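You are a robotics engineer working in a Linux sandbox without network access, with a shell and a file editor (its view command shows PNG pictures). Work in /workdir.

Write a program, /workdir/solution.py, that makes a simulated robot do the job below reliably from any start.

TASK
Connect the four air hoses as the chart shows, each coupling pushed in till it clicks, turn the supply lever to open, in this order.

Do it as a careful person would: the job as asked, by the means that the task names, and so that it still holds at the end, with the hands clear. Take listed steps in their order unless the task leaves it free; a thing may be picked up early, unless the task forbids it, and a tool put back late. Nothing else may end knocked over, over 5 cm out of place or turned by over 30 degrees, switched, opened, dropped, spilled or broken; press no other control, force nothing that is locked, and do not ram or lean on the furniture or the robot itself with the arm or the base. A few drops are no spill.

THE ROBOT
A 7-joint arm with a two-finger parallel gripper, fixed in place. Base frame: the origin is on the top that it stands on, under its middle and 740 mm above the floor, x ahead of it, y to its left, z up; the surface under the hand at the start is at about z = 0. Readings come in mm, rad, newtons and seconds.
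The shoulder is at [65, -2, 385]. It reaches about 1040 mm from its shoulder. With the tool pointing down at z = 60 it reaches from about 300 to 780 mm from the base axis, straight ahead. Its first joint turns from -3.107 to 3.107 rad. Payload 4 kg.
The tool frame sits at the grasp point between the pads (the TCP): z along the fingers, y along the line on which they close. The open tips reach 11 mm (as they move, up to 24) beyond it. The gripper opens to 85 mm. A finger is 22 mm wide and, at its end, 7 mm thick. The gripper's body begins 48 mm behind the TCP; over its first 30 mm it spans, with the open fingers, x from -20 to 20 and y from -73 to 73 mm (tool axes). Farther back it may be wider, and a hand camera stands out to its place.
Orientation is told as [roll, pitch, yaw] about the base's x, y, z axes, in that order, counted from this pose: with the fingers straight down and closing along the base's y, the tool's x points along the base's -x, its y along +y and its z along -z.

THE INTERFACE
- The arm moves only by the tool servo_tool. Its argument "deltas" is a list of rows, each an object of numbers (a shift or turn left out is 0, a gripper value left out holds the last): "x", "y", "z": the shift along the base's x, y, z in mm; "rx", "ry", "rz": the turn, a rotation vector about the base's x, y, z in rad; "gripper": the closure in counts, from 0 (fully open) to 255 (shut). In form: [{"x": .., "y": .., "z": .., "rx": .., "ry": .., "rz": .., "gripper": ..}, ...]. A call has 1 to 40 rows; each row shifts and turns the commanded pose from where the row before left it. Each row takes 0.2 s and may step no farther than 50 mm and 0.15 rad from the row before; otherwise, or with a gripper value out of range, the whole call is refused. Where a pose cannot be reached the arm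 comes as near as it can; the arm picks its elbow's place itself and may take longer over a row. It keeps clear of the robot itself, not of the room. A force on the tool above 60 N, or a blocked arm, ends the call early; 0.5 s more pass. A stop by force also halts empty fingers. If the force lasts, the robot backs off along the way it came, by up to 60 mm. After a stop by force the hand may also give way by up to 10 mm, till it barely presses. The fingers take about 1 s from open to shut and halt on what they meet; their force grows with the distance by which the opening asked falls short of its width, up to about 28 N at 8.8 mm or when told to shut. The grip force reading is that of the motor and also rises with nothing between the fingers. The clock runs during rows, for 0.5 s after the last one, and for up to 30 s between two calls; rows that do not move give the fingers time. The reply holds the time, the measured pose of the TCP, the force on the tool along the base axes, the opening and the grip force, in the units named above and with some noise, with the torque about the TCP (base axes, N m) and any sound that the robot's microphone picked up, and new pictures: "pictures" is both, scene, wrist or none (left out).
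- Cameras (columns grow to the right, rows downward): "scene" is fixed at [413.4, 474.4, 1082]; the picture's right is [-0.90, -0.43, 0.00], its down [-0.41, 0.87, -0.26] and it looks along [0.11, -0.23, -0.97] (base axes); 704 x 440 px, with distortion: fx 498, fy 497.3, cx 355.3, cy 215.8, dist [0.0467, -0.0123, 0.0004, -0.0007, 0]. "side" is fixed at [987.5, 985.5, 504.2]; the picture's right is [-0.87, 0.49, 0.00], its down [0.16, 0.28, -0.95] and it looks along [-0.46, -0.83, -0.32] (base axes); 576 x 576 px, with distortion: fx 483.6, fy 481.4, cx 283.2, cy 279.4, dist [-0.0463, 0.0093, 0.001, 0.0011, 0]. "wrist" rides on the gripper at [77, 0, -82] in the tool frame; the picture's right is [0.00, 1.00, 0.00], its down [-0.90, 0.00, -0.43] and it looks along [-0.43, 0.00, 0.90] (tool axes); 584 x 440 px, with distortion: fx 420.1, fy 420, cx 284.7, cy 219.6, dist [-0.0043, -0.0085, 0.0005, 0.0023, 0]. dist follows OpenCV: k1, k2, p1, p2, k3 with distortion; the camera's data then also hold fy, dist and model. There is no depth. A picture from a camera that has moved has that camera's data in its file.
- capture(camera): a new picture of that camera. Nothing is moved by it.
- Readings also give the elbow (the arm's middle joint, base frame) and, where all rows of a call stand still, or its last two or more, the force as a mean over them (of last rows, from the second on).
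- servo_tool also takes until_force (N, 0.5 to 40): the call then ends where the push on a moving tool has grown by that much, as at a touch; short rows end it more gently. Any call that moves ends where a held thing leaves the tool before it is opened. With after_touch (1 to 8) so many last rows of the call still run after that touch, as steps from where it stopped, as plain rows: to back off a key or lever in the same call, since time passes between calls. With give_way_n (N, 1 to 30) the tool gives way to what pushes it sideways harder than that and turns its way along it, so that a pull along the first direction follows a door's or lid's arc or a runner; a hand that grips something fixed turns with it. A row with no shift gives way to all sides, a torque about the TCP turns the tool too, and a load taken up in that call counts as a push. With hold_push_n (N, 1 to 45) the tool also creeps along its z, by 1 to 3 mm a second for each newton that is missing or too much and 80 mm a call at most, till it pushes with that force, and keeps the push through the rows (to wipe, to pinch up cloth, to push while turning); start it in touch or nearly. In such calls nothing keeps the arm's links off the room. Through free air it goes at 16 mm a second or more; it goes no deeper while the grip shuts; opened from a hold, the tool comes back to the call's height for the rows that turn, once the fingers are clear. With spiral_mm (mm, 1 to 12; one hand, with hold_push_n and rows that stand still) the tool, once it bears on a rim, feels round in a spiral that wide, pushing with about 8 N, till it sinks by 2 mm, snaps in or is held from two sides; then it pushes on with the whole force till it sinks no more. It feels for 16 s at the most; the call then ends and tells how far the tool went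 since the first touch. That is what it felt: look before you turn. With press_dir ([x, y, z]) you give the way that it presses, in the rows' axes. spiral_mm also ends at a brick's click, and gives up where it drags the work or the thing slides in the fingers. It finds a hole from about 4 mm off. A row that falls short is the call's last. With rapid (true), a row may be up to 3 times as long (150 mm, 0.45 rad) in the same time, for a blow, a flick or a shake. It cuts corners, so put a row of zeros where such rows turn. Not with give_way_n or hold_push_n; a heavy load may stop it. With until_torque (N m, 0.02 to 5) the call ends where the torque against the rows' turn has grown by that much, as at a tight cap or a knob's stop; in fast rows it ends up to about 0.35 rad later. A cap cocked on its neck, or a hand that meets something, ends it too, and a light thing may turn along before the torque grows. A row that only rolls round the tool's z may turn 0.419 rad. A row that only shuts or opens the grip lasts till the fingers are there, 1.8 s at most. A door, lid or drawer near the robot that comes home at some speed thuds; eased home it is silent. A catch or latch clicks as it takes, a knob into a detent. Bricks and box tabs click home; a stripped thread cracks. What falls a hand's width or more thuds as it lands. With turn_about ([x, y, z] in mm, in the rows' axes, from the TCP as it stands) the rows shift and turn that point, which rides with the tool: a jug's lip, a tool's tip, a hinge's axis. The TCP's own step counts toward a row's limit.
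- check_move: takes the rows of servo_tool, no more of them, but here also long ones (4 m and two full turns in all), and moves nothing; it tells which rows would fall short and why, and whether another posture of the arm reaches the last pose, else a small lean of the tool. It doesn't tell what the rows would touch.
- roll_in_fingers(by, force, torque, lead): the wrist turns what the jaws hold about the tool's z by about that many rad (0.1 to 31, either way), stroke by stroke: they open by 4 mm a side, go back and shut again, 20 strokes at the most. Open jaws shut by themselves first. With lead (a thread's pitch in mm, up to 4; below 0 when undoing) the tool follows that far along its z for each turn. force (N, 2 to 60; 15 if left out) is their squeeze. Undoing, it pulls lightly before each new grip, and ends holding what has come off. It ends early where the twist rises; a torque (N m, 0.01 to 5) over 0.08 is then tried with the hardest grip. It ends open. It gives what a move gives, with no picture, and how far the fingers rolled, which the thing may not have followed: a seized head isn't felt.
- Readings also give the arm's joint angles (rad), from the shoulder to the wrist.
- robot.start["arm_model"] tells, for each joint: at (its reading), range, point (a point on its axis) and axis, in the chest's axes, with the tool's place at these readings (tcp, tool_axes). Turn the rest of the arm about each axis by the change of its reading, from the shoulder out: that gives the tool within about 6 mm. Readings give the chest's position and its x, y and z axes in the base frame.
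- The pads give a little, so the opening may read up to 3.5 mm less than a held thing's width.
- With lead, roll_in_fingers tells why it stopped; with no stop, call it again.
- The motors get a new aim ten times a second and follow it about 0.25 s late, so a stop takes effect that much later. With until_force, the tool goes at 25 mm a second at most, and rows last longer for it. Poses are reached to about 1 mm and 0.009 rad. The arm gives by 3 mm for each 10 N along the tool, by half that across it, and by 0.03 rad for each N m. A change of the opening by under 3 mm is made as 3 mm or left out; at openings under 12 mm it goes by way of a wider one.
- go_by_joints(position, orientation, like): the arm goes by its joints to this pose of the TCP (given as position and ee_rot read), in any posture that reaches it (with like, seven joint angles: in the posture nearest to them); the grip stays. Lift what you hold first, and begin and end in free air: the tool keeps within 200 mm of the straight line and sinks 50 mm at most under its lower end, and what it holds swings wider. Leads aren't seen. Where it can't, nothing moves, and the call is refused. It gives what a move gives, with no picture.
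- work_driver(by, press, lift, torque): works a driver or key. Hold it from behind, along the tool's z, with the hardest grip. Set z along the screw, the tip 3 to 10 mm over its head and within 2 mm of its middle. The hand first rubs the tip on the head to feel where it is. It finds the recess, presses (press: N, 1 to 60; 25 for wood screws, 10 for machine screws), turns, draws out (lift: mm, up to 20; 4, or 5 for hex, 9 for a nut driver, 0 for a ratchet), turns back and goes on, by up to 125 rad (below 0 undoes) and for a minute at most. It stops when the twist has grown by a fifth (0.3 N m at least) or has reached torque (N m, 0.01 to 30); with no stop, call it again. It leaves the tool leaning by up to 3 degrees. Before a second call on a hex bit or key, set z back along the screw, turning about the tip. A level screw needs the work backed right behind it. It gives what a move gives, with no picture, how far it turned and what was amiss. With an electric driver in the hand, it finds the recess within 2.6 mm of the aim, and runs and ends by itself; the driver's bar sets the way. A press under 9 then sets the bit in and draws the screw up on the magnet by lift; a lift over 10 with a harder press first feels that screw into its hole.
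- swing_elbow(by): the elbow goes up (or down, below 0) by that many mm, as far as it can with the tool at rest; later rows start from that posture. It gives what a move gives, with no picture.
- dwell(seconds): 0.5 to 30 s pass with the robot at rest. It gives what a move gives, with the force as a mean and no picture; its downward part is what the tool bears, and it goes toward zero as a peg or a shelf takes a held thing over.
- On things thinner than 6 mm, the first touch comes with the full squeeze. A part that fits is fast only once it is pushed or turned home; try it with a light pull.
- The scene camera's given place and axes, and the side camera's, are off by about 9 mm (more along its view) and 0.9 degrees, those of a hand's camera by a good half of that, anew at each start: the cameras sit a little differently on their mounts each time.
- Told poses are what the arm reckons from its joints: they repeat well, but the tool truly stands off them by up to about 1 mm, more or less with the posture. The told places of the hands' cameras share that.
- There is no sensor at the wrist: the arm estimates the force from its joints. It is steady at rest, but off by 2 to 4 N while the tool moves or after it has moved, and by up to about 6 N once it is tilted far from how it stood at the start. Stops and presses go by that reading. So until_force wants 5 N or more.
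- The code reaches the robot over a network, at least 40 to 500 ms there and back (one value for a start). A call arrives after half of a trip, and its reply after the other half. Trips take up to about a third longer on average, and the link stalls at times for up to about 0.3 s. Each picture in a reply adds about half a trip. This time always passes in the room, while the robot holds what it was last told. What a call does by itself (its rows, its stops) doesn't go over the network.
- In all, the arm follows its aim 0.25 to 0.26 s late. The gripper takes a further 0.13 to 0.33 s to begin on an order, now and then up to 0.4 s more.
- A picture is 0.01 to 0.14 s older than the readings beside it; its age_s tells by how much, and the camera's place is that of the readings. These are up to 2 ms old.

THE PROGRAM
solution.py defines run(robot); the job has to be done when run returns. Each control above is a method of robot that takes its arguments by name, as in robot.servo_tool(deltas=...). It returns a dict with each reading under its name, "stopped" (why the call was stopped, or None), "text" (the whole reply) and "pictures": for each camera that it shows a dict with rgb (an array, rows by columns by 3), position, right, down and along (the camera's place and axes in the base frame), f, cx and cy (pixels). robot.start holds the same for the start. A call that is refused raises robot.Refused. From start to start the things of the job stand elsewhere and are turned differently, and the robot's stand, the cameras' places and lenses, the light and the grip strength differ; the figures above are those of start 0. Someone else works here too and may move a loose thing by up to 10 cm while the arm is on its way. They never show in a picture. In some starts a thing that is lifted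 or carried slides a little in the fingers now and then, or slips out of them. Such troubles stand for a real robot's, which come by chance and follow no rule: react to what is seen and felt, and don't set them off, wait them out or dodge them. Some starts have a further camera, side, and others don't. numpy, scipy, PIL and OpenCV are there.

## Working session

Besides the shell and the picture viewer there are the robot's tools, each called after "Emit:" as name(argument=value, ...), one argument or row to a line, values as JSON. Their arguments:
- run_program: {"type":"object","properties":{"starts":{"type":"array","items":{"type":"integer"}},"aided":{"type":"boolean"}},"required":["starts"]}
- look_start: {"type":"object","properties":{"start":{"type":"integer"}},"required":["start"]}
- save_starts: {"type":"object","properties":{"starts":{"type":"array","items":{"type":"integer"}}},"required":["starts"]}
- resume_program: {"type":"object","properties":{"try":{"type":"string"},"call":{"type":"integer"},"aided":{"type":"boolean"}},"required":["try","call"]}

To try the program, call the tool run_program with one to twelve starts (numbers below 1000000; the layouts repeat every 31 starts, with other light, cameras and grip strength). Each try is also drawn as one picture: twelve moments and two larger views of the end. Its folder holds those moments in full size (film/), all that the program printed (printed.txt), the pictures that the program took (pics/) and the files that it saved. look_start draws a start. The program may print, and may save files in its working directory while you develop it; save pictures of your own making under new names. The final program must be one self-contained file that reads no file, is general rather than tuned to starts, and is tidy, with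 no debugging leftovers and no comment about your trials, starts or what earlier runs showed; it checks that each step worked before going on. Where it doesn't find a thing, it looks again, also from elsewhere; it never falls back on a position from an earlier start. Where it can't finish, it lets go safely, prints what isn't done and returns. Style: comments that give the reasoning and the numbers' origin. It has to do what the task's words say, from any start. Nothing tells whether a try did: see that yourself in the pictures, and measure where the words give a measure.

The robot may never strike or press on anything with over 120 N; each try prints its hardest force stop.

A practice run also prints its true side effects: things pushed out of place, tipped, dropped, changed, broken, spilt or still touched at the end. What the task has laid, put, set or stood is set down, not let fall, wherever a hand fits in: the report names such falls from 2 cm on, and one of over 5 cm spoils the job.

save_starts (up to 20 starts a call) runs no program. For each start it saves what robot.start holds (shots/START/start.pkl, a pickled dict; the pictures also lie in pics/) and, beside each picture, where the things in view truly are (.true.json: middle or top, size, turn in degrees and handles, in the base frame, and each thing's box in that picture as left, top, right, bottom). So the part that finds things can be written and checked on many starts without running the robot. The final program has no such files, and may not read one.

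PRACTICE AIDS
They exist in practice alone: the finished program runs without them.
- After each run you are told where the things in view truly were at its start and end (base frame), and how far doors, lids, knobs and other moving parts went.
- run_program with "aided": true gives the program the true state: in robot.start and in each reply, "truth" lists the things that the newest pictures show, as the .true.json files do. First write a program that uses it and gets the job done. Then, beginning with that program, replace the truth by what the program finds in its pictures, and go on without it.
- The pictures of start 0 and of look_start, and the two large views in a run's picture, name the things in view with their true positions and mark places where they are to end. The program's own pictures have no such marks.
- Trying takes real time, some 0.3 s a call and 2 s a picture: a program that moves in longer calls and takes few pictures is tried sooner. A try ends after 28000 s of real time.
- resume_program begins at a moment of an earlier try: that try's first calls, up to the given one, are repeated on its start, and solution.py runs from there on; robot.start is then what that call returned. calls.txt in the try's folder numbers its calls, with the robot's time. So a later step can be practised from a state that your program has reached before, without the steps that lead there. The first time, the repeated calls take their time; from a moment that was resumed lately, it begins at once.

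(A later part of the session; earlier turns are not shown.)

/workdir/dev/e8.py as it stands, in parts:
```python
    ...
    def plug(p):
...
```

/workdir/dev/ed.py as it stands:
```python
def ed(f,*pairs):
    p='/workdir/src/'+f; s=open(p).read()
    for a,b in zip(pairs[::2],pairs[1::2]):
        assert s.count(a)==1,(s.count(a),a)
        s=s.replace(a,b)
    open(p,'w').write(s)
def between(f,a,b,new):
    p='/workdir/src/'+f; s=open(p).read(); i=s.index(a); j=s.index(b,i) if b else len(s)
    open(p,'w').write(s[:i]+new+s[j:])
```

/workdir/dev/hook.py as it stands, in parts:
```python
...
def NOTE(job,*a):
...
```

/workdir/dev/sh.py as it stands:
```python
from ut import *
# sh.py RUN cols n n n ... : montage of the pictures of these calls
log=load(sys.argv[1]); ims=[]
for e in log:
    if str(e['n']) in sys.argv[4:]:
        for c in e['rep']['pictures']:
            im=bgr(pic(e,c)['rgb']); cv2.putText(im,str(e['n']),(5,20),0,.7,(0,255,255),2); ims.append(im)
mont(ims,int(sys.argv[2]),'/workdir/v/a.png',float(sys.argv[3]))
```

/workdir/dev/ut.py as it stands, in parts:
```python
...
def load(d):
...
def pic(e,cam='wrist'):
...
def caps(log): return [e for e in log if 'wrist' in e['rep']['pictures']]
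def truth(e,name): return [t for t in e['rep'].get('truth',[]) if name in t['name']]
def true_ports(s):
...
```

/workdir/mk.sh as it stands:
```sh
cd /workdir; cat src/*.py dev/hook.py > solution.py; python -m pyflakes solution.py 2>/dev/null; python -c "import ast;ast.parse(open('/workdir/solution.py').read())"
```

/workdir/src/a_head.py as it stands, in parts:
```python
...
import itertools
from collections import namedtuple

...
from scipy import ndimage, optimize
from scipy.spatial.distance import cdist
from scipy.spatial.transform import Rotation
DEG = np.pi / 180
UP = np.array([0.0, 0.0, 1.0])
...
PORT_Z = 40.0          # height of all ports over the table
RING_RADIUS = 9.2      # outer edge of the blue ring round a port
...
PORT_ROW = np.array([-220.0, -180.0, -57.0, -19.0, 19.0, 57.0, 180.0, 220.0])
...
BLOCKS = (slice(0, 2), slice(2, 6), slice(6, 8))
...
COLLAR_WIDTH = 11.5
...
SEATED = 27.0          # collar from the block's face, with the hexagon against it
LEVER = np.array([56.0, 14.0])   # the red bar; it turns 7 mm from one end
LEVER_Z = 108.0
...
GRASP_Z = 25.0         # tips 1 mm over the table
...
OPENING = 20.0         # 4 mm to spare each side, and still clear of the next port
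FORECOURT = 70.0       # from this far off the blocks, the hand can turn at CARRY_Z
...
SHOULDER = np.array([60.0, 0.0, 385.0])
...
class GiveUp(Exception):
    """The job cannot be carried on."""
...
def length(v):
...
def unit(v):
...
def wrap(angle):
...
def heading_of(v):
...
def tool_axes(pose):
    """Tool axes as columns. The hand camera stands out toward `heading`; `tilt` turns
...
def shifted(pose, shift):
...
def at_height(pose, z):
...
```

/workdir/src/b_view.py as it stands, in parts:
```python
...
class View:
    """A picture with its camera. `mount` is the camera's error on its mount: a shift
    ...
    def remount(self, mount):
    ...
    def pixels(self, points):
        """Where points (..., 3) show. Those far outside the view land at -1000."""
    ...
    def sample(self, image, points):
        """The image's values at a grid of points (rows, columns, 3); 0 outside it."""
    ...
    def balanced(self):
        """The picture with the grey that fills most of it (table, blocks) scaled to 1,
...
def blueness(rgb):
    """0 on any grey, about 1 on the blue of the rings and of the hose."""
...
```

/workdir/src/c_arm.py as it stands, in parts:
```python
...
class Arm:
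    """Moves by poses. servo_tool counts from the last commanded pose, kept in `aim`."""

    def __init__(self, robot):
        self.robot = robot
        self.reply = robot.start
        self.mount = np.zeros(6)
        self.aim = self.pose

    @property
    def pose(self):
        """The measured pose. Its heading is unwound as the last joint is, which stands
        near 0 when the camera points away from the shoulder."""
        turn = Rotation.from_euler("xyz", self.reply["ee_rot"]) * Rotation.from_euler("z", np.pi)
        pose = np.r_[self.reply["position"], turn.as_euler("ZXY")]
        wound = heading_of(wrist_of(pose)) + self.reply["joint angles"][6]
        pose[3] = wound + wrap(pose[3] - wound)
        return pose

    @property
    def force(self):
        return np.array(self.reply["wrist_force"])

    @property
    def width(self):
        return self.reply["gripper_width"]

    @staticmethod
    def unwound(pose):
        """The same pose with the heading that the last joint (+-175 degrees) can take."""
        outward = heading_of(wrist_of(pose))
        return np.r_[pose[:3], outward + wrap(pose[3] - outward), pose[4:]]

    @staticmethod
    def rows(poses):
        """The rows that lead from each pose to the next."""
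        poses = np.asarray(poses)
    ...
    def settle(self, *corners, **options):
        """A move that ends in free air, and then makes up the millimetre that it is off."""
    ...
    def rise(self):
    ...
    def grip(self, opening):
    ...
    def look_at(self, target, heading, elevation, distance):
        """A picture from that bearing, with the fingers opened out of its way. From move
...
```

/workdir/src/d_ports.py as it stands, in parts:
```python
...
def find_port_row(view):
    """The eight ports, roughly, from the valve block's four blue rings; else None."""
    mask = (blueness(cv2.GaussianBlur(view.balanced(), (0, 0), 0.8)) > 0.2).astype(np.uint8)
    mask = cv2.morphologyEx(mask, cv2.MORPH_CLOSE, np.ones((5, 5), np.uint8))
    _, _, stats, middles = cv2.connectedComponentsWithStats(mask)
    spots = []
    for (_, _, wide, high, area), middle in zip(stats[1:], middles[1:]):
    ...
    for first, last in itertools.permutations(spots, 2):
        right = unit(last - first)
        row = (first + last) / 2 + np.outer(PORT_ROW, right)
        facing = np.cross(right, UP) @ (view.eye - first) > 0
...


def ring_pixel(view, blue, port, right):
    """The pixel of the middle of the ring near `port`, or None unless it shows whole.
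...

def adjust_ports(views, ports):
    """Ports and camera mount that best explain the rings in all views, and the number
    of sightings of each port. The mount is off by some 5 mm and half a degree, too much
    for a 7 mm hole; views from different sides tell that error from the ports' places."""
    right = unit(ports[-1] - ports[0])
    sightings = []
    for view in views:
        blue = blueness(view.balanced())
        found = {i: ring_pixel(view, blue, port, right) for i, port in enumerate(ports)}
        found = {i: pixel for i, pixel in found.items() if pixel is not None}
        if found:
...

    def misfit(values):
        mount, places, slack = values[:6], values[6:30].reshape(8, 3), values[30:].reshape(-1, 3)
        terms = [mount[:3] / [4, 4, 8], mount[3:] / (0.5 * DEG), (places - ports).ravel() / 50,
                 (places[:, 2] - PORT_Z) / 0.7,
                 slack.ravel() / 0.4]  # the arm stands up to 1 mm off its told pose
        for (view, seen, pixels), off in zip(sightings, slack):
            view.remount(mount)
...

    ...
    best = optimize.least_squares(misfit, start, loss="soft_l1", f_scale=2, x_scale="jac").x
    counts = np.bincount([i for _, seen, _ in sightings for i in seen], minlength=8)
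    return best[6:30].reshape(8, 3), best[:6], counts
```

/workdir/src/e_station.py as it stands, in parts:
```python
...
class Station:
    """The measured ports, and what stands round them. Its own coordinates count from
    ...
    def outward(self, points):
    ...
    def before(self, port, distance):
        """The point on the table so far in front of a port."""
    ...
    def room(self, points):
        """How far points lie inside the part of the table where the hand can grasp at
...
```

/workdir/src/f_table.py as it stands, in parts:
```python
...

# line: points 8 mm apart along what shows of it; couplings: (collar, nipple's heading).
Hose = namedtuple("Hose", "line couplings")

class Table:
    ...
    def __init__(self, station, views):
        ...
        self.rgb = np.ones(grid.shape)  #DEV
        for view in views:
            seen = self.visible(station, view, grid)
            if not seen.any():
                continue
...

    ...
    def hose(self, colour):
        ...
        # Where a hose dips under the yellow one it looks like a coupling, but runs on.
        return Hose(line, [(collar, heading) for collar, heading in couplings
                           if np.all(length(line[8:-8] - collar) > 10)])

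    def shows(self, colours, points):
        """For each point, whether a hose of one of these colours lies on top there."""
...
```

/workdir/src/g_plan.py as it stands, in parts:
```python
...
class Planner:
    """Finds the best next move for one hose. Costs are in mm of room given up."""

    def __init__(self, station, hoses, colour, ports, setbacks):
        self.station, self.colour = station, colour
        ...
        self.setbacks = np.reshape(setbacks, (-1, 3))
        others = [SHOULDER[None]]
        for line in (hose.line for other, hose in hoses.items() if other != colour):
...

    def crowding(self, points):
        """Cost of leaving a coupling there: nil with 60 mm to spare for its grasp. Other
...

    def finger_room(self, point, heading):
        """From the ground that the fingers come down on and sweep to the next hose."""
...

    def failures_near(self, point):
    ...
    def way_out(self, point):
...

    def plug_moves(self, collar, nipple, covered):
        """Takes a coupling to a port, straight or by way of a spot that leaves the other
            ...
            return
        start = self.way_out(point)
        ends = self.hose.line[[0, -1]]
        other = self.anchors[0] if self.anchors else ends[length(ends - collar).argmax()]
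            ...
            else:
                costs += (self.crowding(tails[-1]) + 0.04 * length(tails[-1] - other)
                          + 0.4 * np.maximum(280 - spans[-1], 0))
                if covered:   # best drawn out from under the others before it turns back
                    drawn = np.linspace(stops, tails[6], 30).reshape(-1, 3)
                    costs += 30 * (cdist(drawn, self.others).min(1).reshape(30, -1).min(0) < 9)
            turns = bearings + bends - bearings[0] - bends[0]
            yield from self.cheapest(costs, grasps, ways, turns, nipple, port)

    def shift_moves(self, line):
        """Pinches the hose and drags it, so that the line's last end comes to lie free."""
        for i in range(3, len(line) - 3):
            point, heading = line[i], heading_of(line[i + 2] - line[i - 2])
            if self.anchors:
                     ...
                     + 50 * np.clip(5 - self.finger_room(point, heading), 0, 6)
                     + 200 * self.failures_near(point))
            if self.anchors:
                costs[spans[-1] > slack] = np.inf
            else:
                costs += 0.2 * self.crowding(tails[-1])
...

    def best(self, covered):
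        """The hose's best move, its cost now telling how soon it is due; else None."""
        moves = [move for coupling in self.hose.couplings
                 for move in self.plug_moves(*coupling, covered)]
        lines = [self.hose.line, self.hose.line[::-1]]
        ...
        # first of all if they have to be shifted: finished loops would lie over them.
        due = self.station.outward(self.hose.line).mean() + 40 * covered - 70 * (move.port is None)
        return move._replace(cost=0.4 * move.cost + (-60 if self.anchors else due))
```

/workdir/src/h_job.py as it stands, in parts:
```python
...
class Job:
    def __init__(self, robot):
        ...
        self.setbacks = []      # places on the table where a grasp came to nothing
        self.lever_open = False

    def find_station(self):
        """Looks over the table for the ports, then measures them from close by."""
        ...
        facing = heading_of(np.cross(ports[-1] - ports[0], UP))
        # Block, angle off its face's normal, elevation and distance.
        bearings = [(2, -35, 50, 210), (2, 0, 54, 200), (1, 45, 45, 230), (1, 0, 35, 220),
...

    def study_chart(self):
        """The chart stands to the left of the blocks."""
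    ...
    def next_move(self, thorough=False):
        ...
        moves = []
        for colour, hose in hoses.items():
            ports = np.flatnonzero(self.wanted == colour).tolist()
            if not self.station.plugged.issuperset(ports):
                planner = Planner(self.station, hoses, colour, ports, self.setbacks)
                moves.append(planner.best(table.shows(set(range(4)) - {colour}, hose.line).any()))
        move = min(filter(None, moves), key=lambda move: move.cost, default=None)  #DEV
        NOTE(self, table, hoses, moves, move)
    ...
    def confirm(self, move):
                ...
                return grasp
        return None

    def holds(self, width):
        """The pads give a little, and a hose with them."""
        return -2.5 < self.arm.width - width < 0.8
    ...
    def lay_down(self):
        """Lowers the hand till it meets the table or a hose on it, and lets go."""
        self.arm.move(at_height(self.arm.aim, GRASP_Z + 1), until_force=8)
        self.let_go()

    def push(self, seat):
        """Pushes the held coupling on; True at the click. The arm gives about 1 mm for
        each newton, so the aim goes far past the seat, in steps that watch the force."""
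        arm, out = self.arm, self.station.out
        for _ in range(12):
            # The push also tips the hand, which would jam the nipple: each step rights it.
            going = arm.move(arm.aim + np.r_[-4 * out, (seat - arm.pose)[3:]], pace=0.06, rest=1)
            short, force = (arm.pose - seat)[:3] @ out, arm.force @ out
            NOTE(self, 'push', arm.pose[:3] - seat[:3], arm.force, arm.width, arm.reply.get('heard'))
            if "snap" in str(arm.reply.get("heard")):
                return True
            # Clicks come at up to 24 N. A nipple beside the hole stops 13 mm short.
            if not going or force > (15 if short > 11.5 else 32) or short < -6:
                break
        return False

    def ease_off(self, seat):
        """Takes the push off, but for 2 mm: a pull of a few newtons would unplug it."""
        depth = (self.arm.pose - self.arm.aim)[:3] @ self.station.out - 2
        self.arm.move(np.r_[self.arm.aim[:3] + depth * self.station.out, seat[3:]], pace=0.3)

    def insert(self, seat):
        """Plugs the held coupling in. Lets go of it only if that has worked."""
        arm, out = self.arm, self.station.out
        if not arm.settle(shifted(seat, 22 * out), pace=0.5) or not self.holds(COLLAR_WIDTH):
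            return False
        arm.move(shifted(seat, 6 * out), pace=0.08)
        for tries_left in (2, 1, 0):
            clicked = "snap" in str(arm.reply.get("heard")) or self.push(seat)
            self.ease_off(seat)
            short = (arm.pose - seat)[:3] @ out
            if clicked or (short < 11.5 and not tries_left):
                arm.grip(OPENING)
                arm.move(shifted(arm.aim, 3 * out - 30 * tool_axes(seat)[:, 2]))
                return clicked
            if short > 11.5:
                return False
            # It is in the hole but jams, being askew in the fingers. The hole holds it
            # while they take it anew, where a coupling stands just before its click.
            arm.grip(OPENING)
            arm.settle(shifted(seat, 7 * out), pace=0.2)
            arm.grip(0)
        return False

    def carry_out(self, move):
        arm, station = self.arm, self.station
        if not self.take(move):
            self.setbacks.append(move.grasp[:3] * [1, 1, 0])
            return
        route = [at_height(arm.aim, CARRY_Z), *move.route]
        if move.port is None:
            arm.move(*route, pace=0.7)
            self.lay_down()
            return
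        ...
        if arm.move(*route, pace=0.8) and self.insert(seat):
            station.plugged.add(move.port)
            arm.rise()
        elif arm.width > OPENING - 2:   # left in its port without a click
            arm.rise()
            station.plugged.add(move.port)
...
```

View /workdir/v/a.png

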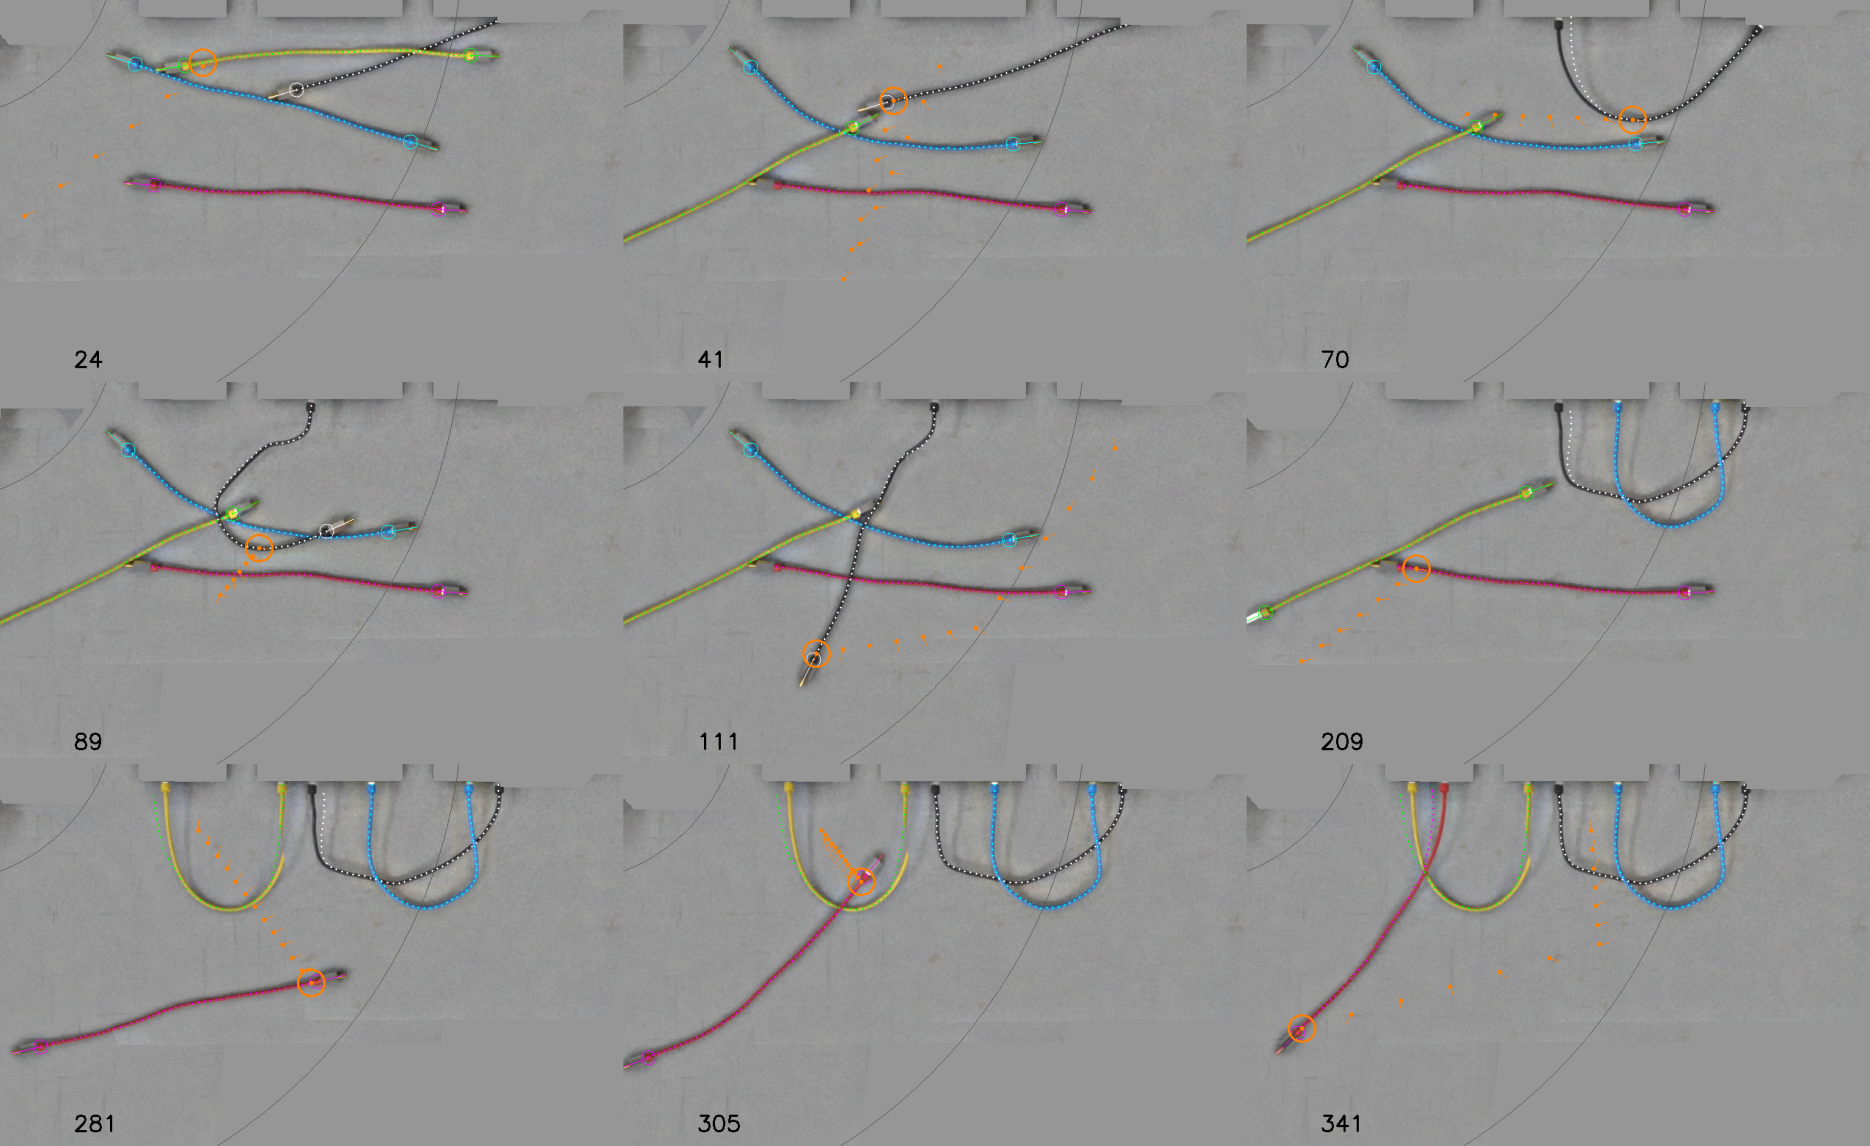

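```bash
cd /workdir/dev; python - <<'E'
from ed import *
# --- ports
ed('d_ports.py','''        blue = blueness(view.balanced())
        found = {i: ring_pixel(view, blue, port, right) for i, port in enumerate(ports)}
''','''        blue, row = blueness(view.balanced()), find_port_row(view)
        found = {i: ring_pixel(view, blue, port, right)
                 for i, port in enumerate(ports if row is None else row)}
''','''        terms = [mount[:3] / [4, 4, 8], mount[3:] / (0.5 * DEG), (places - ports).ravel() / 50,
                 (places[:, 2] - PORT_Z) / 0.7,
                 slack.ravel() / 0.4]  # the arm stands up to 1 mm off its told pose
''','''        shift = (places - ports).mean(0)
        terms = [mount[:3] / [4, 4, 8], mount[3:] / (0.5 * DEG), (places[:, 2] - PORT_Z) / 0.7,
                 shift / 50, (places - ports - shift).ravel() / 15,  # unseen ports go along
                 slack.ravel() / 0.4]  # the arm stands up to 1 mm off its told pose
''','''    counts = np.bincount(''','''    for view in views:
        view.remount(best[:6])
    counts = np.bincount(''')
between('h_job.py','        # Block, angle off its','    def study_chart','''        # Block, angle off its face's normal, elevation and distance. The valve block comes
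        # first: its row of four can't be mistaken, and then tells just where the rest are.
        middle = [(1, 45, 45, 230), (1, 0, 35, 220), (1, -45, 50, 230)]
        sides = [(0, 0, 54, 200), (0, 50, 45, 230), (2, -35, 50, 210), (2, 0, 54, 200)]
        for aside, bearings in itertools.product((0, -15, 15), (middle, sides)):
            for block, angle, elevation, distance in bearings:
                views.append(arm.look_at(ports[BLOCKS[block]].mean(0),
                                         facing + (angle + aside) * DEG, elevation * DEG, distance))
            ports, arm.mount, sightings = adjust_ports(views, ports)
            if sightings.min() >= 2 and bearings is sides:
                self.station = Station(ports)
                arm.rise()
                return
        raise GiveUp("not all ports could be measured")

''')
# --- table
ed('f_table.py','''# line: points 8 mm apart along what shows of it; couplings: (collar, nipple's heading).
Hose = namedtuple("Hose", "line couplings")''','''# line: points 8 mm apart along what shows of it; couplings: (collar, nipple's heading);
# under: for each colour and each point of the line, whether that hose lies on it there.
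Hose = namedtuple("Hose", "line couplings under")''','''        return Hose(line, [(collar, heading) for collar, heading in couplings
                           if np.all(length(line[8:-8] - collar) > 10)])
''','''        couplings = [(collar, heading) for collar, heading in couplings
                     if np.all(length(line[8:-8] - collar) > 10)]
        return Hose(line, couplings, self.covers(colour, line))

    def covers(self, colour, line):
        """Where each other colour fills a gap in this hose."""
        fine = np.linspace(line, np.r_[line[1:], line[-1:]], 4, endpoint=False)
        shown = np.array([self.shows([other], fine).any(0) for other in range(4)])
        return (shown & ndimage.binary_dilation(shown[colour], iterations=2)
                & (np.arange(4) != colour)[:, None])
''')
# --- planner
between('g_plan.py','    def __init__(self, station, hoses','        others = [SHOULDER','''    def __init__(self, station, hoses, colour, wanted, setbacks, shifts):
        """`shifts` are the places that this hose has been dragged to since the last plug."""
        self.station, self.colour, self.hose = station, colour, hoses[colour]
        self.setbacks, self.shifts = np.reshape(setbacks, (-1, 3)), np.reshape(shifts, (-1, 3))
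        ports = np.flatnonzero(wanted == colour).tolist()
        self.open_ports = [port for port in ports if port not in station.plugged]
        self.anchors = [station.before(port, FORECOURT) for port in ports
                        if port in station.plugged]
        plugs = np.bincount(wanted[list(station.plugged)], minlength=4)
        # Lifted beyond a place where a plugged hose pins it, it would hook that one.
        self.pins = self.hose.line[self.hose.under[plugs > 0].any(0)]
        self.loops = [Delaunay(np.r_[hose.line, station.ports[wanted == other]][:, :2])
                      for other, hose in hoses.items()
                      if plugs[other] == 2 and self.hose.under[other].any()]
''')
between('g_plan.py','    def crowding','    def finger_room','''    def in_loop(self, points):
        """Whether points lie inside a finished loop that pins this hose."""
        return sum((loop.find_simplex(points[..., :2]) >= 0 for loop in self.loops),
                   np.zeros(points.shape[:-1])) > 0

    def crowding(self, points):
        """Cost of leaving a coupling there: nil with 60 mm to spare for its grasp. Other
        hoses count less, as they leave gaps and may be gone by then."""
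        return (np.clip(60 - self.station.room(points), 0, 200) + 100 * self.in_loop(points)
                + np.clip(60 - cdist(points, self.others).min(1), 0, 45))

    def windup(self, ends, anchor, port):
        """Cost of a free end that lies turned so far from the side of its port that the
        last joint couldn't bring it round in one grasp. That begins 75 degrees off
        square to the arm; 25 are kept in hand."""
        side = np.sign((anchor - self.station.ports[port]) @ self.station.left)
        off = side * wrap(heading_of(ends - SHOULDER) + 90 * DEG - heading_of(ends - anchor))
        return 200 * np.maximum(off - 50 * DEG, 0)

''')
ed('g_plan.py','def plug_moves(self, collar, nipple, covered):','def plug_moves(self, collar, nipple):',
'''            return
        start = self.way_out(point)''','''            return
        if len(self.pins) and (self.anchors or self.in_loop(point)) and len(self.shifts) < 3:
            return
        start = self.way_out(point)''',
'''                costs += (self.crowding(tails[-1]) + 0.04 * length(tails[-1] - other)
                          + 0.4 * np.maximum(280 - spans[-1], 0))
                if covered:   # best drawn out from under the others before it turns back
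                    drawn = np.linspace(stops, tails[6], 30).reshape(-1, 3)
                    costs += 30 * (cdist(drawn, self.others).min(1).reshape(30, -1).min(0) < 9)
''','''                costs += (self.crowding(tails[-1]) + 0.04 * length(tails[-1] - other)
                          + 0.4 * np.maximum(280 - spans[-1], 0)
                          + 0.3 * self.windup(tails[-1], goal, sum(self.open_ports) - port))
                if self.hose.under.any():   # best drawn out from there before it turns back
                    drawn = np.linspace(stops, tails[6], 30)
                    gaps = cdist(drawn.reshape(-1, 3), self.others).min(1).reshape(30, -1)
                    costs += 30 * (gaps.min(0) < 9) + 150 * self.in_loop(drawn).any(0)
''',
'''        for i in range(3, len(line) - 3):
''','''        pinned = np.cumsum(cdist(line, self.pins).min(1, initial=np.inf) < 25) > 0
        for i in range(3, len(line) - 3):
''',
'''                     + 200 * self.failures_near(point))
            if self.anchors:
                costs[spans[-1] > slack] = np.inf
''','''                     + 200 * self.failures_near(point) + 150 * self.in_loop(point)
                     + 60 * (cdist(self.spots, self.shifts) < 80).sum(1))
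            if self.anchors:
                costs += self.windup(ends, other, self.open_ports[0]) + 300 * pinned[i]
                costs[spans[-1] > slack] = np.inf
''','def best(self, covered):','def best(self):','''        moves = [move for coupling in self.hose.couplings
                 for move in self.plug_moves(*coupling, covered)]''','''        moves = [move for coupling in self.hose.couplings for move in self.plug_moves(*coupling)]''',
'''        due = self.station.outward(self.hose.line).mean() + 40 * covered - 70 * (move.port is None)
        return move._replace(cost=0.4 * move.cost + (-60 if self.anchors else due))''',
'''        # One that two shifts haven't freed begins to give way to the others.
        due = -60 if self.anchors else (self.station.outward(self.hose.line).mean()
                                        + 60 * self.hose.under.any() - 70 * (move.port is None))
        return move._replace(cost=0.4 * move.cost + due + 120 * max(len(self.shifts) - 1, 0))''')
ed('a_head.py','from scipy.spatial.distance','from scipy.spatial import Delaunay\nfrom scipy.spatial.distance')
# --- job
ed('h_job.py','''        self.lever_open = False

''','''        self.shifts = defaultdict(list)   # where each hose was dragged since the last plug
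        self.lever_open = False

''','''            ports = np.flatnonzero(self.wanted == colour).tolist()
            if not self.station.plugged.issuperset(ports):
                planner = Planner(self.station, hoses, colour, ports, self.setbacks)
                moves.append(planner.best(table.shows(set(range(4)) - {colour}, hose.line).any()))
''','''            if not self.station.plugged.issuperset(np.flatnonzero(self.wanted == colour)):
                moves.append(Planner(self.station, hoses, colour, self.wanted,
                                     self.setbacks, self.shifts[colour]).best())
''','''        for colour, hose in hoses.items():
            if not self''','''        for colour in hoses:
            if not self''',
'''        self.arm.move(at_height(self.arm.aim, GRASP_Z + 1), until_force=8)
''','''        if self.arm.width > 1.5:   # else it has slipped out already
            self.arm.move(at_height(self.arm.aim, GRASP_Z + 1), until_force=8)
''','''            arm.move(*route, pace=0.7)
''','''            self.shifts[move.colour].append(route[-1][:3] * [1, 1, 0])
            arm.move(*route, pace=0.7)
''','''            station.plugged.add(move.port)
            arm.rise()
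''','''            station.plugged.add(move.port)
            self.shifts.clear()
            arm.rise()
''')
ed('a_head.py','import namedtuple','import defaultdict, namedtuple')
between('h_job.py','    def insert(self','    def carry_out','''    def insert(self, seat):
        """Plugs the held coupling in; True at its click. It lets go only of one that is
        in the hole. The hose's weight can tip the coupling between the pads, so after
        a miss it tries a nipple's radius lower and higher."""
        arm, out, down = self.arm, self.station.out, tool_axes(seat)[:, 2]
        for lower in (0, 3.5, -3.5, 7):
            if not (arm.settle(shifted(seat, 22 * out + lower * down), pace=0.5)
                    and self.holds(COLLAR_WIDTH)):
                return False
            arm.move(shifted(arm.aim, -16 * out), pace=0.08)
            clicked = self.push(seat)
            if (arm.pose - seat)[:3] @ out < NIPPLE_OUTSIDE:
                break
            arm.move(shifted(seat, 22 * out + lower * down), pace=0.5)
        else:
            return False
        for _ in range(2):
            if not clicked:
                # It jams, being askew in the fingers. The hole holds it while they
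                # take it anew, where a coupling stands just before its click.
                arm.grip(OPENING)
                arm.settle(shifted(seat, 7 * out), pace=0.2)
                arm.grip(0)
                clicked = self.push(seat)
        arm.grip(OPENING)
        arm.move(shifted(arm.aim, 3 * out - 30 * down))
        return clicked

''')
between('h_job.py','    def push(self','    def insert(self','''    def push(self, seat):
        """Pushes the held coupling on; True at the click. The arm gives about 1 mm for
        each newton, so the aim goes far past the seat, in steps that watch the force."""
        arm, out = self.arm, self.station.out
        for _ in range(12):
            short, force = (arm.pose - seat)[:3] @ out, arm.force @ out
            # Clicks come at up to 24 N, and friction adds to that.
            if arm.heard_click or force > (15 if short > NIPPLE_OUTSIDE else 32) or short < -6:
                break
            # The push also tips the hand, which would jam the nipple: each step rights it.
            if not arm.move(arm.aim + np.r_[-4 * out, (seat - arm.pose)[3:]], pace=0.06, rest=1):
                break
            NOTE(self, 'push', arm.pose[:3] - seat[:3], arm.force, arm.width, arm.reply.get('heard'))
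        clicked = arm.heard_click
        # The push comes off but for 2 mm: a pull of a few newtons would unplug it.
        depth = (arm.pose - arm.aim)[:3] @ out - 2
        arm.move(np.r_[arm.aim[:3] + depth * out, seat[3:]], pace=0.3)
        return clicked or arm.heard_click

''')
ed('h_job.py','''                            self.ease_off(seat)
''','')
ed('c_arm.py','''    @staticmethod
    def unwound''','''    @property
    def heard_click(self):
        return "snap" in str(self.reply.get("heard"))

    @staticmethod
    def unwound''')
ed('a_head.py','''LEVER = np''','''NIPPLE_OUTSIDE = 11.5  # a coupling that stops farther short of that has missed its hole
LEVER = np''')
E
sh ../mk.sh
cat > t10.py <<'E'
from t6 import *
for r in sys.argv[1:]:
    s=r.split('_')[1]; r=r.replace('_','_start'); c=caps(load(r)); vs=[View(pic(e),np.zeros(6)) for e in c[:8]]
    P=find_port_row(vs[0]); t=time.time()
    P,m,n=adjust_ports([vs[i] for i in (0,3,4,5)],P); print(n,np.abs(P-true_ports(s)).max(0))
    P,m,n=adjust_ports(vs,P); print(n,np.abs(P-true_ports(s)).max(0),m,time.time()-t)
E
python t10.py 016_3 016_0 016_1 016_10 016_13 016_16; python calls.py 016_start1 231 236 | cut -c1-200; python short.py 016 | head -30 | cut -c1-220
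```

```text
[0 0 0 0 0 0 0 0] [12.33 12.71  0.  ]
[0 0 0 0 0 0 0 0] [12.33 12.71  0.  ] [0. 0. 0. 0. 0. 0.] 0.24883365631103516
[0 0 4 4 4 4 0 0] [0.88 3.34 0.21]
[2 2 4 4 4 3 2 2] [0.89 1.22 0.21] [-1.73  1.17 -1.94  0.01 -0.    0.01] 0.594987154006958
[0 0 3 3 3 3 0 1] [4.49 1.42 0.11]
[1 0 3 3 3 3 2 2] [0.47 0.53 0.08] [  5.94  -3.26 -11.36  -0.    -0.    -0.  ] 0.6413333415985107
[0 0 2 2 3 3 1 1] [1.11 0.68 0.1 ]
[2 3 5 4 4 4 3 3] [1.24 0.57 0.11] [-0.16 -6.04  4.86 -0.01 -0.01 -0.  ] 0.7431461811065674
[1 1 4 4 4 3 0 0] [0.69 2.78 0.17]
[2 2 4 4 4 3 2 2] [0.84 0.88 0.22] [ 1.54 -0.11  2.88  0.01  0.   -0.  ] 0.5377264022827148
[1 1 4 4 4 4 1 0] [0.51 1.81 0.17]
[2 3 4 4 4 5 3 1] [0.49 0.11 0.18] [ 3.83 -6.79 -3.95 -0.   -0.   -0.01] 0.6716065406799316
231 push/insert/carry_out 375.9 3 [-0. -4.  0.] [769.0, 149.2, 61.0] [-0.038, -0.009, 1.572] F [2.1, 24.8, 1.0] w 11.2 33.2    
232 push/insert/carry_out 377.1 3 [-0. -4.  0.] [769.1, 149.2, 61.0] [-0.037, -0.007, 1.571] F [1.8, 26.6, -0.4] w 11.2 33.0    
233 push/insert/carry_out 378.3 3 [-0. -4.  0.] [769.2, 149.1, 61.1] [-0.035, -0.005, 1.571] F [2.2, 28.5, -0.9] w 11.2 32.7    
234 push/insert/carry_out 380.0 3 [-0. -4.  0.] [769.3, 148.6, 61.1] [-0.035, -0.015, 1.569] F [-0.4, 2.3, -1.0] w 11.2 32.9  stopped in row 3: the arm was blocked; the commanded pose is now the measu
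235 ease_off/insert/carry_out 380.9 1 [-0. -2.  0.] [769.2, 148.9, 60.8] [-0.035, -0.007, 1.573] F [1.5, 4.3, -1.9] w 11.2 32.6    
236 grip/insert/carry_out/connect_hoses 382.1 1 [0 0 0] [769.4, 146.8, 61.7] [-0.035, 0.002, 1.572] F [0.8, -1.4, -1.1] w 20.8 0.1    
6_start0 82 grip/let_go/lay_down/carry_out/c [366.3, 362.6, 27.7] [0.9, 1.0, -0.0, 1.8, 0.1, 0.4, -1.7] ["row 1 (row 1: the arm can't take that pose from this posture; short by 0.0 mm and 0.052  
6_start0 197 carry_out/connect_hoses [434.3, 424.9, 74.6] [1.0, 1.0, 0.2, 1.4, -0.3, 0.8, 1.2] None pop
6_start1 234 push/insert/carry_out [769.3, 148.6, 61.1] [0.3, 1.4, 0.6, 0.5, -0.6, 1.3, -1.6] stopped in row 3: the arm was blocked; the commanded pose is now the measured one 
```

```bash
cd /workdir/dev; python sh.py 016_start3 3 1 3 7 11; cp ../v/a.png ../v/b.png; python sh.py 016_start0 3 1 185 187 189; python -c "
import cv2,numpy as np
cv2.imwrite('/workdir/v/a.png',np.vstack([cv2.imread('/workdir/v/b.png'),cv2.imread('/workdir/v/a.png')]))"; python - <<'E'
from t6 import *
log=load('016_start0')
print([(t['centre'],t.get('turn')) for t in truth(log[184],'blue hose coupling')])
E
```

```text
[([626.0, 126.0, 39.0], None), ([506.0, 120.0, 40.0], None)]
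```

View /workdir/v/a.png

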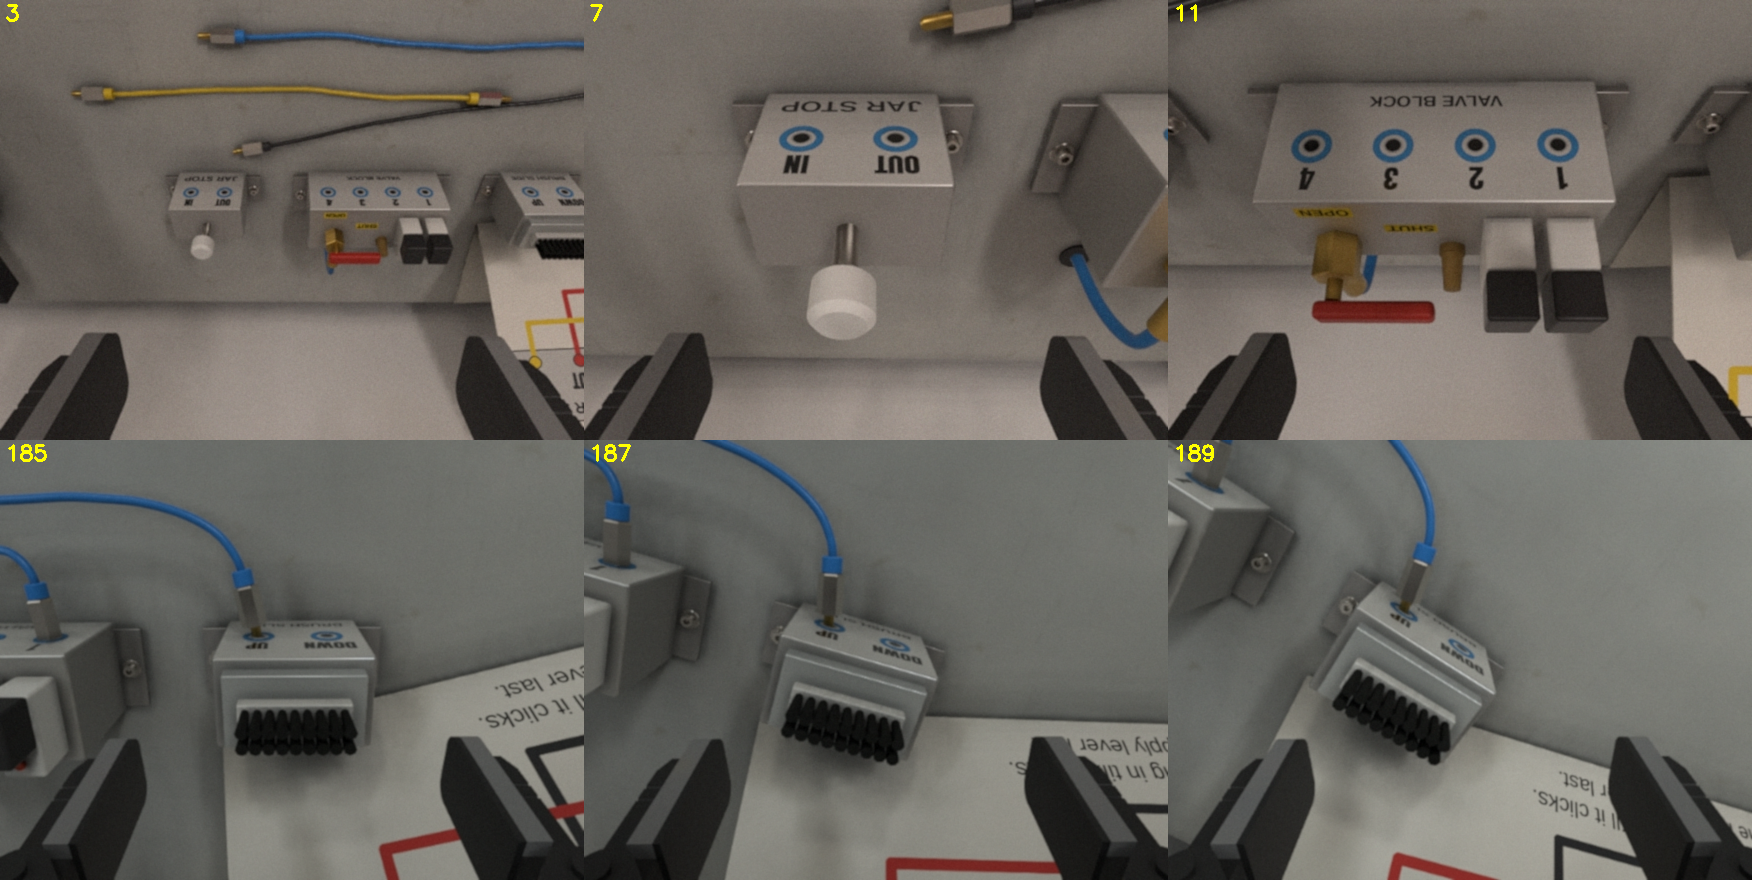

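```bash
cd /workdir/dev; python - <<'E'
from ed import *
between('d_ports.py','    radii = RING_RADIUS +','def adjust_ports','''    basis = np.c_[np.cos(angles), np.sin(angles), np.ones(48)]
    circle = [0, 0, RING_RADIUS]
    for _ in range(4):
        radii = circle[2] + np.linspace(-1.8, 2.4, 29)
        profiles = view.sample(blue, middle + spokes[:, None] * radii[:, None])
        fall = np.maximum(-np.diff(profiles, axis=1), 0) ** 2 + 1e-12
        edges = fall @ (radii[1:] + radii[:-1]) / 2 / fall.sum(1)
        circle = np.linalg.lstsq(basis, edges, rcond=None)[0]
        middle = middle + circle[0] * right + circle[1] * UP
    whole = np.min(profiles[:, :8].mean(1) - profiles[:, -4:].mean(1)) > 0.1
    # Its size is as far off as the distance is, which at first may be a sixth.
    true = abs(circle[2] / RING_RADIUS - 1) < 0.17 and np.std(edges - basis @ circle) < 0.35
    DBG.append((round(float(circle[2]),1),bool(whole),round(float(np.std(edges - basis @ circle)),2)))  #DEV
    return view.pixels(middle) if whole and true else None


''')
E
sed -i 's/^from t6 import \*/from t6 import *\nimport ut; ut.DBG=DBG=[]/' t10.py; echo '    print(DBG[:14]); DBG.clear()' >> t10.py;  python t10.py 016_3 016_0 016_1 016_10 016_13 016_16; sed -i '/DBG.append/d' ../src/d_ports.py
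```

```text
[0 0 3 1 2 3 0 1] [27.74 21.35 13.53]
[0 0 4 4 4 4 1 1] [1.67 1.83 0.11] [ 0.04 -6.76 10.58  0.   -0.01 -0.01] 0.7310311794281006
[(10.4, True, 0.41), (10.3, True, 0.4), (10.2, True, 0.34), (10.2, True, 0.36), (10.2, True, 0.34), (10.2, True, 0.29), (10.2, True, 0.36), (10.1, True, 0.33), (10.3, True, 0.07), (10.2, True, 0.06), (10.2, True, 0.05), (10.1, True, 0.06), (10.4, True, 0.06), (10.4, True, 0.18)]
[0 0 3 4 4 2 0 0] [0.91 3.34 0.23]
[2 2 3 4 3 2 2 2] [0.91 1.22 0.22] [-1.7   1.1  -1.68  0.01 -0.    0.01] 0.637366533279419
[(9.8, True, 0.43), (9.8, True, 0.42), (9.8, True, 0.36), (9.7, True, 0.33), (9.8, True, 0.34), (9.7, True, 0.36), (9.8, True, 0.43), (9.9, True, 0.47), (9.9, False, 0.59), (9.6, True, 0.52), (9.3, True, 0.27), (9.2, True, 0.17), (9.1, True, 0.09), (9.1, True, 0.06)]
[0 0 3 3 3 3 0 0] [2.08 0.9  0.11]
[2 2 3 3 3 3 2 2] [1.96 0.69 0.17] [ 4.47 -4.32 -4.3  -0.    0.   -0.  ] 0.5762796401977539
[(9.8, False, 0.51), (9.8, True, 0.5), (9.7, True, 0.46), (9.8, True, 0.46), (9.7, True, 0.45), (9.8, True, 0.44), (9.7, True, 0.42), (9.7, True, 0.4), (9.8, False, 0.59), (9.7, True, 0.55), (9.2, True, 0.32), (9.1, True, 0.22), (9.0, True, 0.17), (9.0, True, 0.11)]
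[0 0 3 3 3 3 0 0] [1.86 0.86 0.22]
[2 2 5 4 4 4 3 3] [1.17 0.55 0.09] [-0.14 -6.04  4.94 -0.01 -0.01 -0.  ] 0.6166582107543945
[(9.9, True, 0.47), (9.9, True, 0.38), (9.9, True, 0.38), (9.8, True, 0.38), (9.8, True, 0.35), (9.7, True, 0.35), (9.7, True, 0.35), (10.3, True, 0.57), (10.2, True, 0.47), (9.9, True, 0.23), (9.8, True, 0.18), (9.8, True, 0.14), (9.8, True, 0.11), (9.9, True, 0.07)]
[0 0 4 4 4 3 0 0] [0.67 2.55 0.16]
[2 2 3 3 3 3 2 2] [1.18 0.91 0.21] [ 1.77  0.21  1.3   0.01  0.   -0.  ] 0.5482580661773682
[(9.7, True, 0.36), (9.8, True, 0.38), (9.8, True, 0.34), (9.7, True, 0.32), (9.8, True, 0.34), (9.8, True, 0.44), (9.9, True, 0.49), (10.4, False, 0.0), (10.3, True, 0.56), (10.1, True, 0.54), (9.6, True, 0.22), (9.5, True, 0.15), (9.4, True, 0.08), (9.4, True, 0.05)]
[1 1 4 3 3 4 0 0] [0.46 2.03 0.17]
[3 3 4 3 3 5 2 2] [0.43 0.13 0.15] [ 3.77 -6.84 -3.88 -0.   -0.   -0.01] 0.817014217376709
[(9.8, True, 0.3), (9.8, True, 0.3), (9.8, True, 0.26), (9.8, True, 0.36), (9.8, True, 0.37), (9.8, True, 0.34), (9.8, True, 0.39), (10.3, False, 0.6), (10.2, True, 0.6), (9.7, True, 0.34), (9.6, True, 0.24), (9.5, True, 0.16), (9.4, True, 0.1), (9.5, True, 0.06)]
```

```bash
cd /workdir/dev; python - <<'E'
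from ed import *
between('d_ports.py','        right = unit(last - first)\n        row','    return None\n\n\ndef ring','''        right, middle = unit(last - first), (first + last) / 2
        # The row's known length corrects the distance, which can be off by a sixth.
        scale = length(last - first) / np.ptp(PORT_ROW[BLOCKS[1]])
        if (abs(scale - 1) < 0.17 and np.cross(right, UP) @ (view.eye - middle) > 0
                and cdist(np.linspace(first, last, 4), spots).min(1).max() < 3):
            return view.eye + (middle - view.eye) / scale + np.outer(PORT_ROW, right)
''')
ed('d_ports.py','''    # Its size is as far off as the distance is, which at first may be a sixth.
    true = abs(circle[2] / RING_RADIUS - 1) < 0.17 and''','''    true = abs(circle[2] - RING_RADIUS) < 1.2 and''','def adjust_ports(views, ports):','def adjust_ports(views, ports, rough):',
'''ports' places."""''','''ports' places.
    While these are only `rough`, rings are told apart by their row in each view."""''','''        blue, row = blueness(view.balanced()), find_port_row(view)
        found = {i: ring_pixel(view, blue, port, right)
                 for i, port in enumerate(ports if row is None else row)}
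''','''        blue, row = blueness(view.balanced()), find_port_row(view) if rough else ports
        if row is None:
            continue
        found = {i: ring_pixel(view, blue, port, right) for i, port in enumerate(row)}
''')
ed('h_job.py','''        for aside, bearings in''','''        sightings = np.zeros(8)
        for aside, bearings in''','adjust_ports(views, ports)','adjust_ports(views, ports, sightings.max() < 2)')
E
sed -i 's/(0,3,4,5)\],P)/(0,3,4,5)],P,True)/; s/adjust_ports(vs,P)/adjust_ports(vs,P,False)/; /DBG/d' t10.py; sed -i 's/P=find_port_row(vs\[0\]);/P=find_port_row(vs[0]); print((P-true_ports(s)).mean(0));/' t10.py
python - <<'E'
s=open('t6.py').read()
s=s.replace('''    for _ in range(2):
        P,m,n=adjust_ports(vs,P)
        for v in vs: v.remount(m)
''','''    for r in (True,False): P,m,n=adjust_ports(vs,P,r)
''');open('t6.py','w').write(s)
E
python t10.py 016_3 016_0 016_1 016_10 016_13 016_16 015_12 009_6 010_22 010_4; sh ../mk.sh
```

```text
[ 7.28  2.15 17.08]
[0 0 4 3 4 4 0 1] [1.63 1.76 0.1 ]
[2 2 4 3 4 4 2 3] [1.99 0.8  0.17] [-0.02 -6.46 10.83  0.01 -0.01 -0.  ] 0.8170018196105957
[ 1.15 -1.94 -0.64]
[0 0 3 4 4 2 0 0] [0.9  3.22 0.23]
[2 2 3 4 3 2 2 2] [0.92 1.22 0.22] [-1.7   1.1  -1.66  0.   -0.    0.01] 0.5082254409790039
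[ -3.78 -10.02  -5.92]
[0 0 3 3 3 3 0 0] [2.08 0.87 0.12]
[2 2 3 3 3 3 2 2] [1.96 0.69 0.17] [ 4.47 -4.32 -4.29 -0.    0.   -0.  ] 0.5335092544555664
[6.96 2.93 9.43]
[0 0 3 3 3 4 0 0] [1.85 0.79 0.09]
[2 2 5 4 4 4 3 3] [1.17 0.55 0.09] [-0.14 -6.04  4.94 -0.01 -0.01 -0.  ] 0.6672987937927246
[-1.96 -0.99  3.61]
[0 0 4 4 4 3 0 0] [0.68 3.25 0.17]
[2 2 3 4 3 3 2 2] [0.87 0.89 0.22] [ 1.5  -0.08  2.66  0.01  0.   -0.  ] 0.5324430465698242
[-1.44 -8.81 -1.38]
[1 1 4 3 3 4 0 0] [0.47 1.68 0.17]
[3 3 4 3 3 5 2 2] [0.43 0.14 0.15] [ 3.77 -6.84 -3.87 -0.   -0.   -0.01] 0.7494707107543945
[-3.53  0.78 -2.56]
[0 0 4 3 4 4 1 1] [0.17 1.3  0.23]
[3 2 4 4 4 4 3 3] [0.29 0.8  0.24] [ 0.71  0.42 -1.23 -0.01  0.    0.  ] 0.47625041007995605
[1.1  8.27 5.81]
[1 1 4 4 4 4 1 1] [0.93 0.88 0.02]
[3 3 4 4 4 5 3 3] [0.84 1.04 0.09] [-2.12  0.29 10.45 -0.    0.   -0.  ] 0.6218259334564209Traceback (most recent call last):
  File "/workdir/dev/t10.py", line 4, in <module>
    P=find_port_row(vs[0]); print((P-true_ports(s)).mean(0)); t=time.time()
                    ~~^^^
IndexError: list index out of range
```

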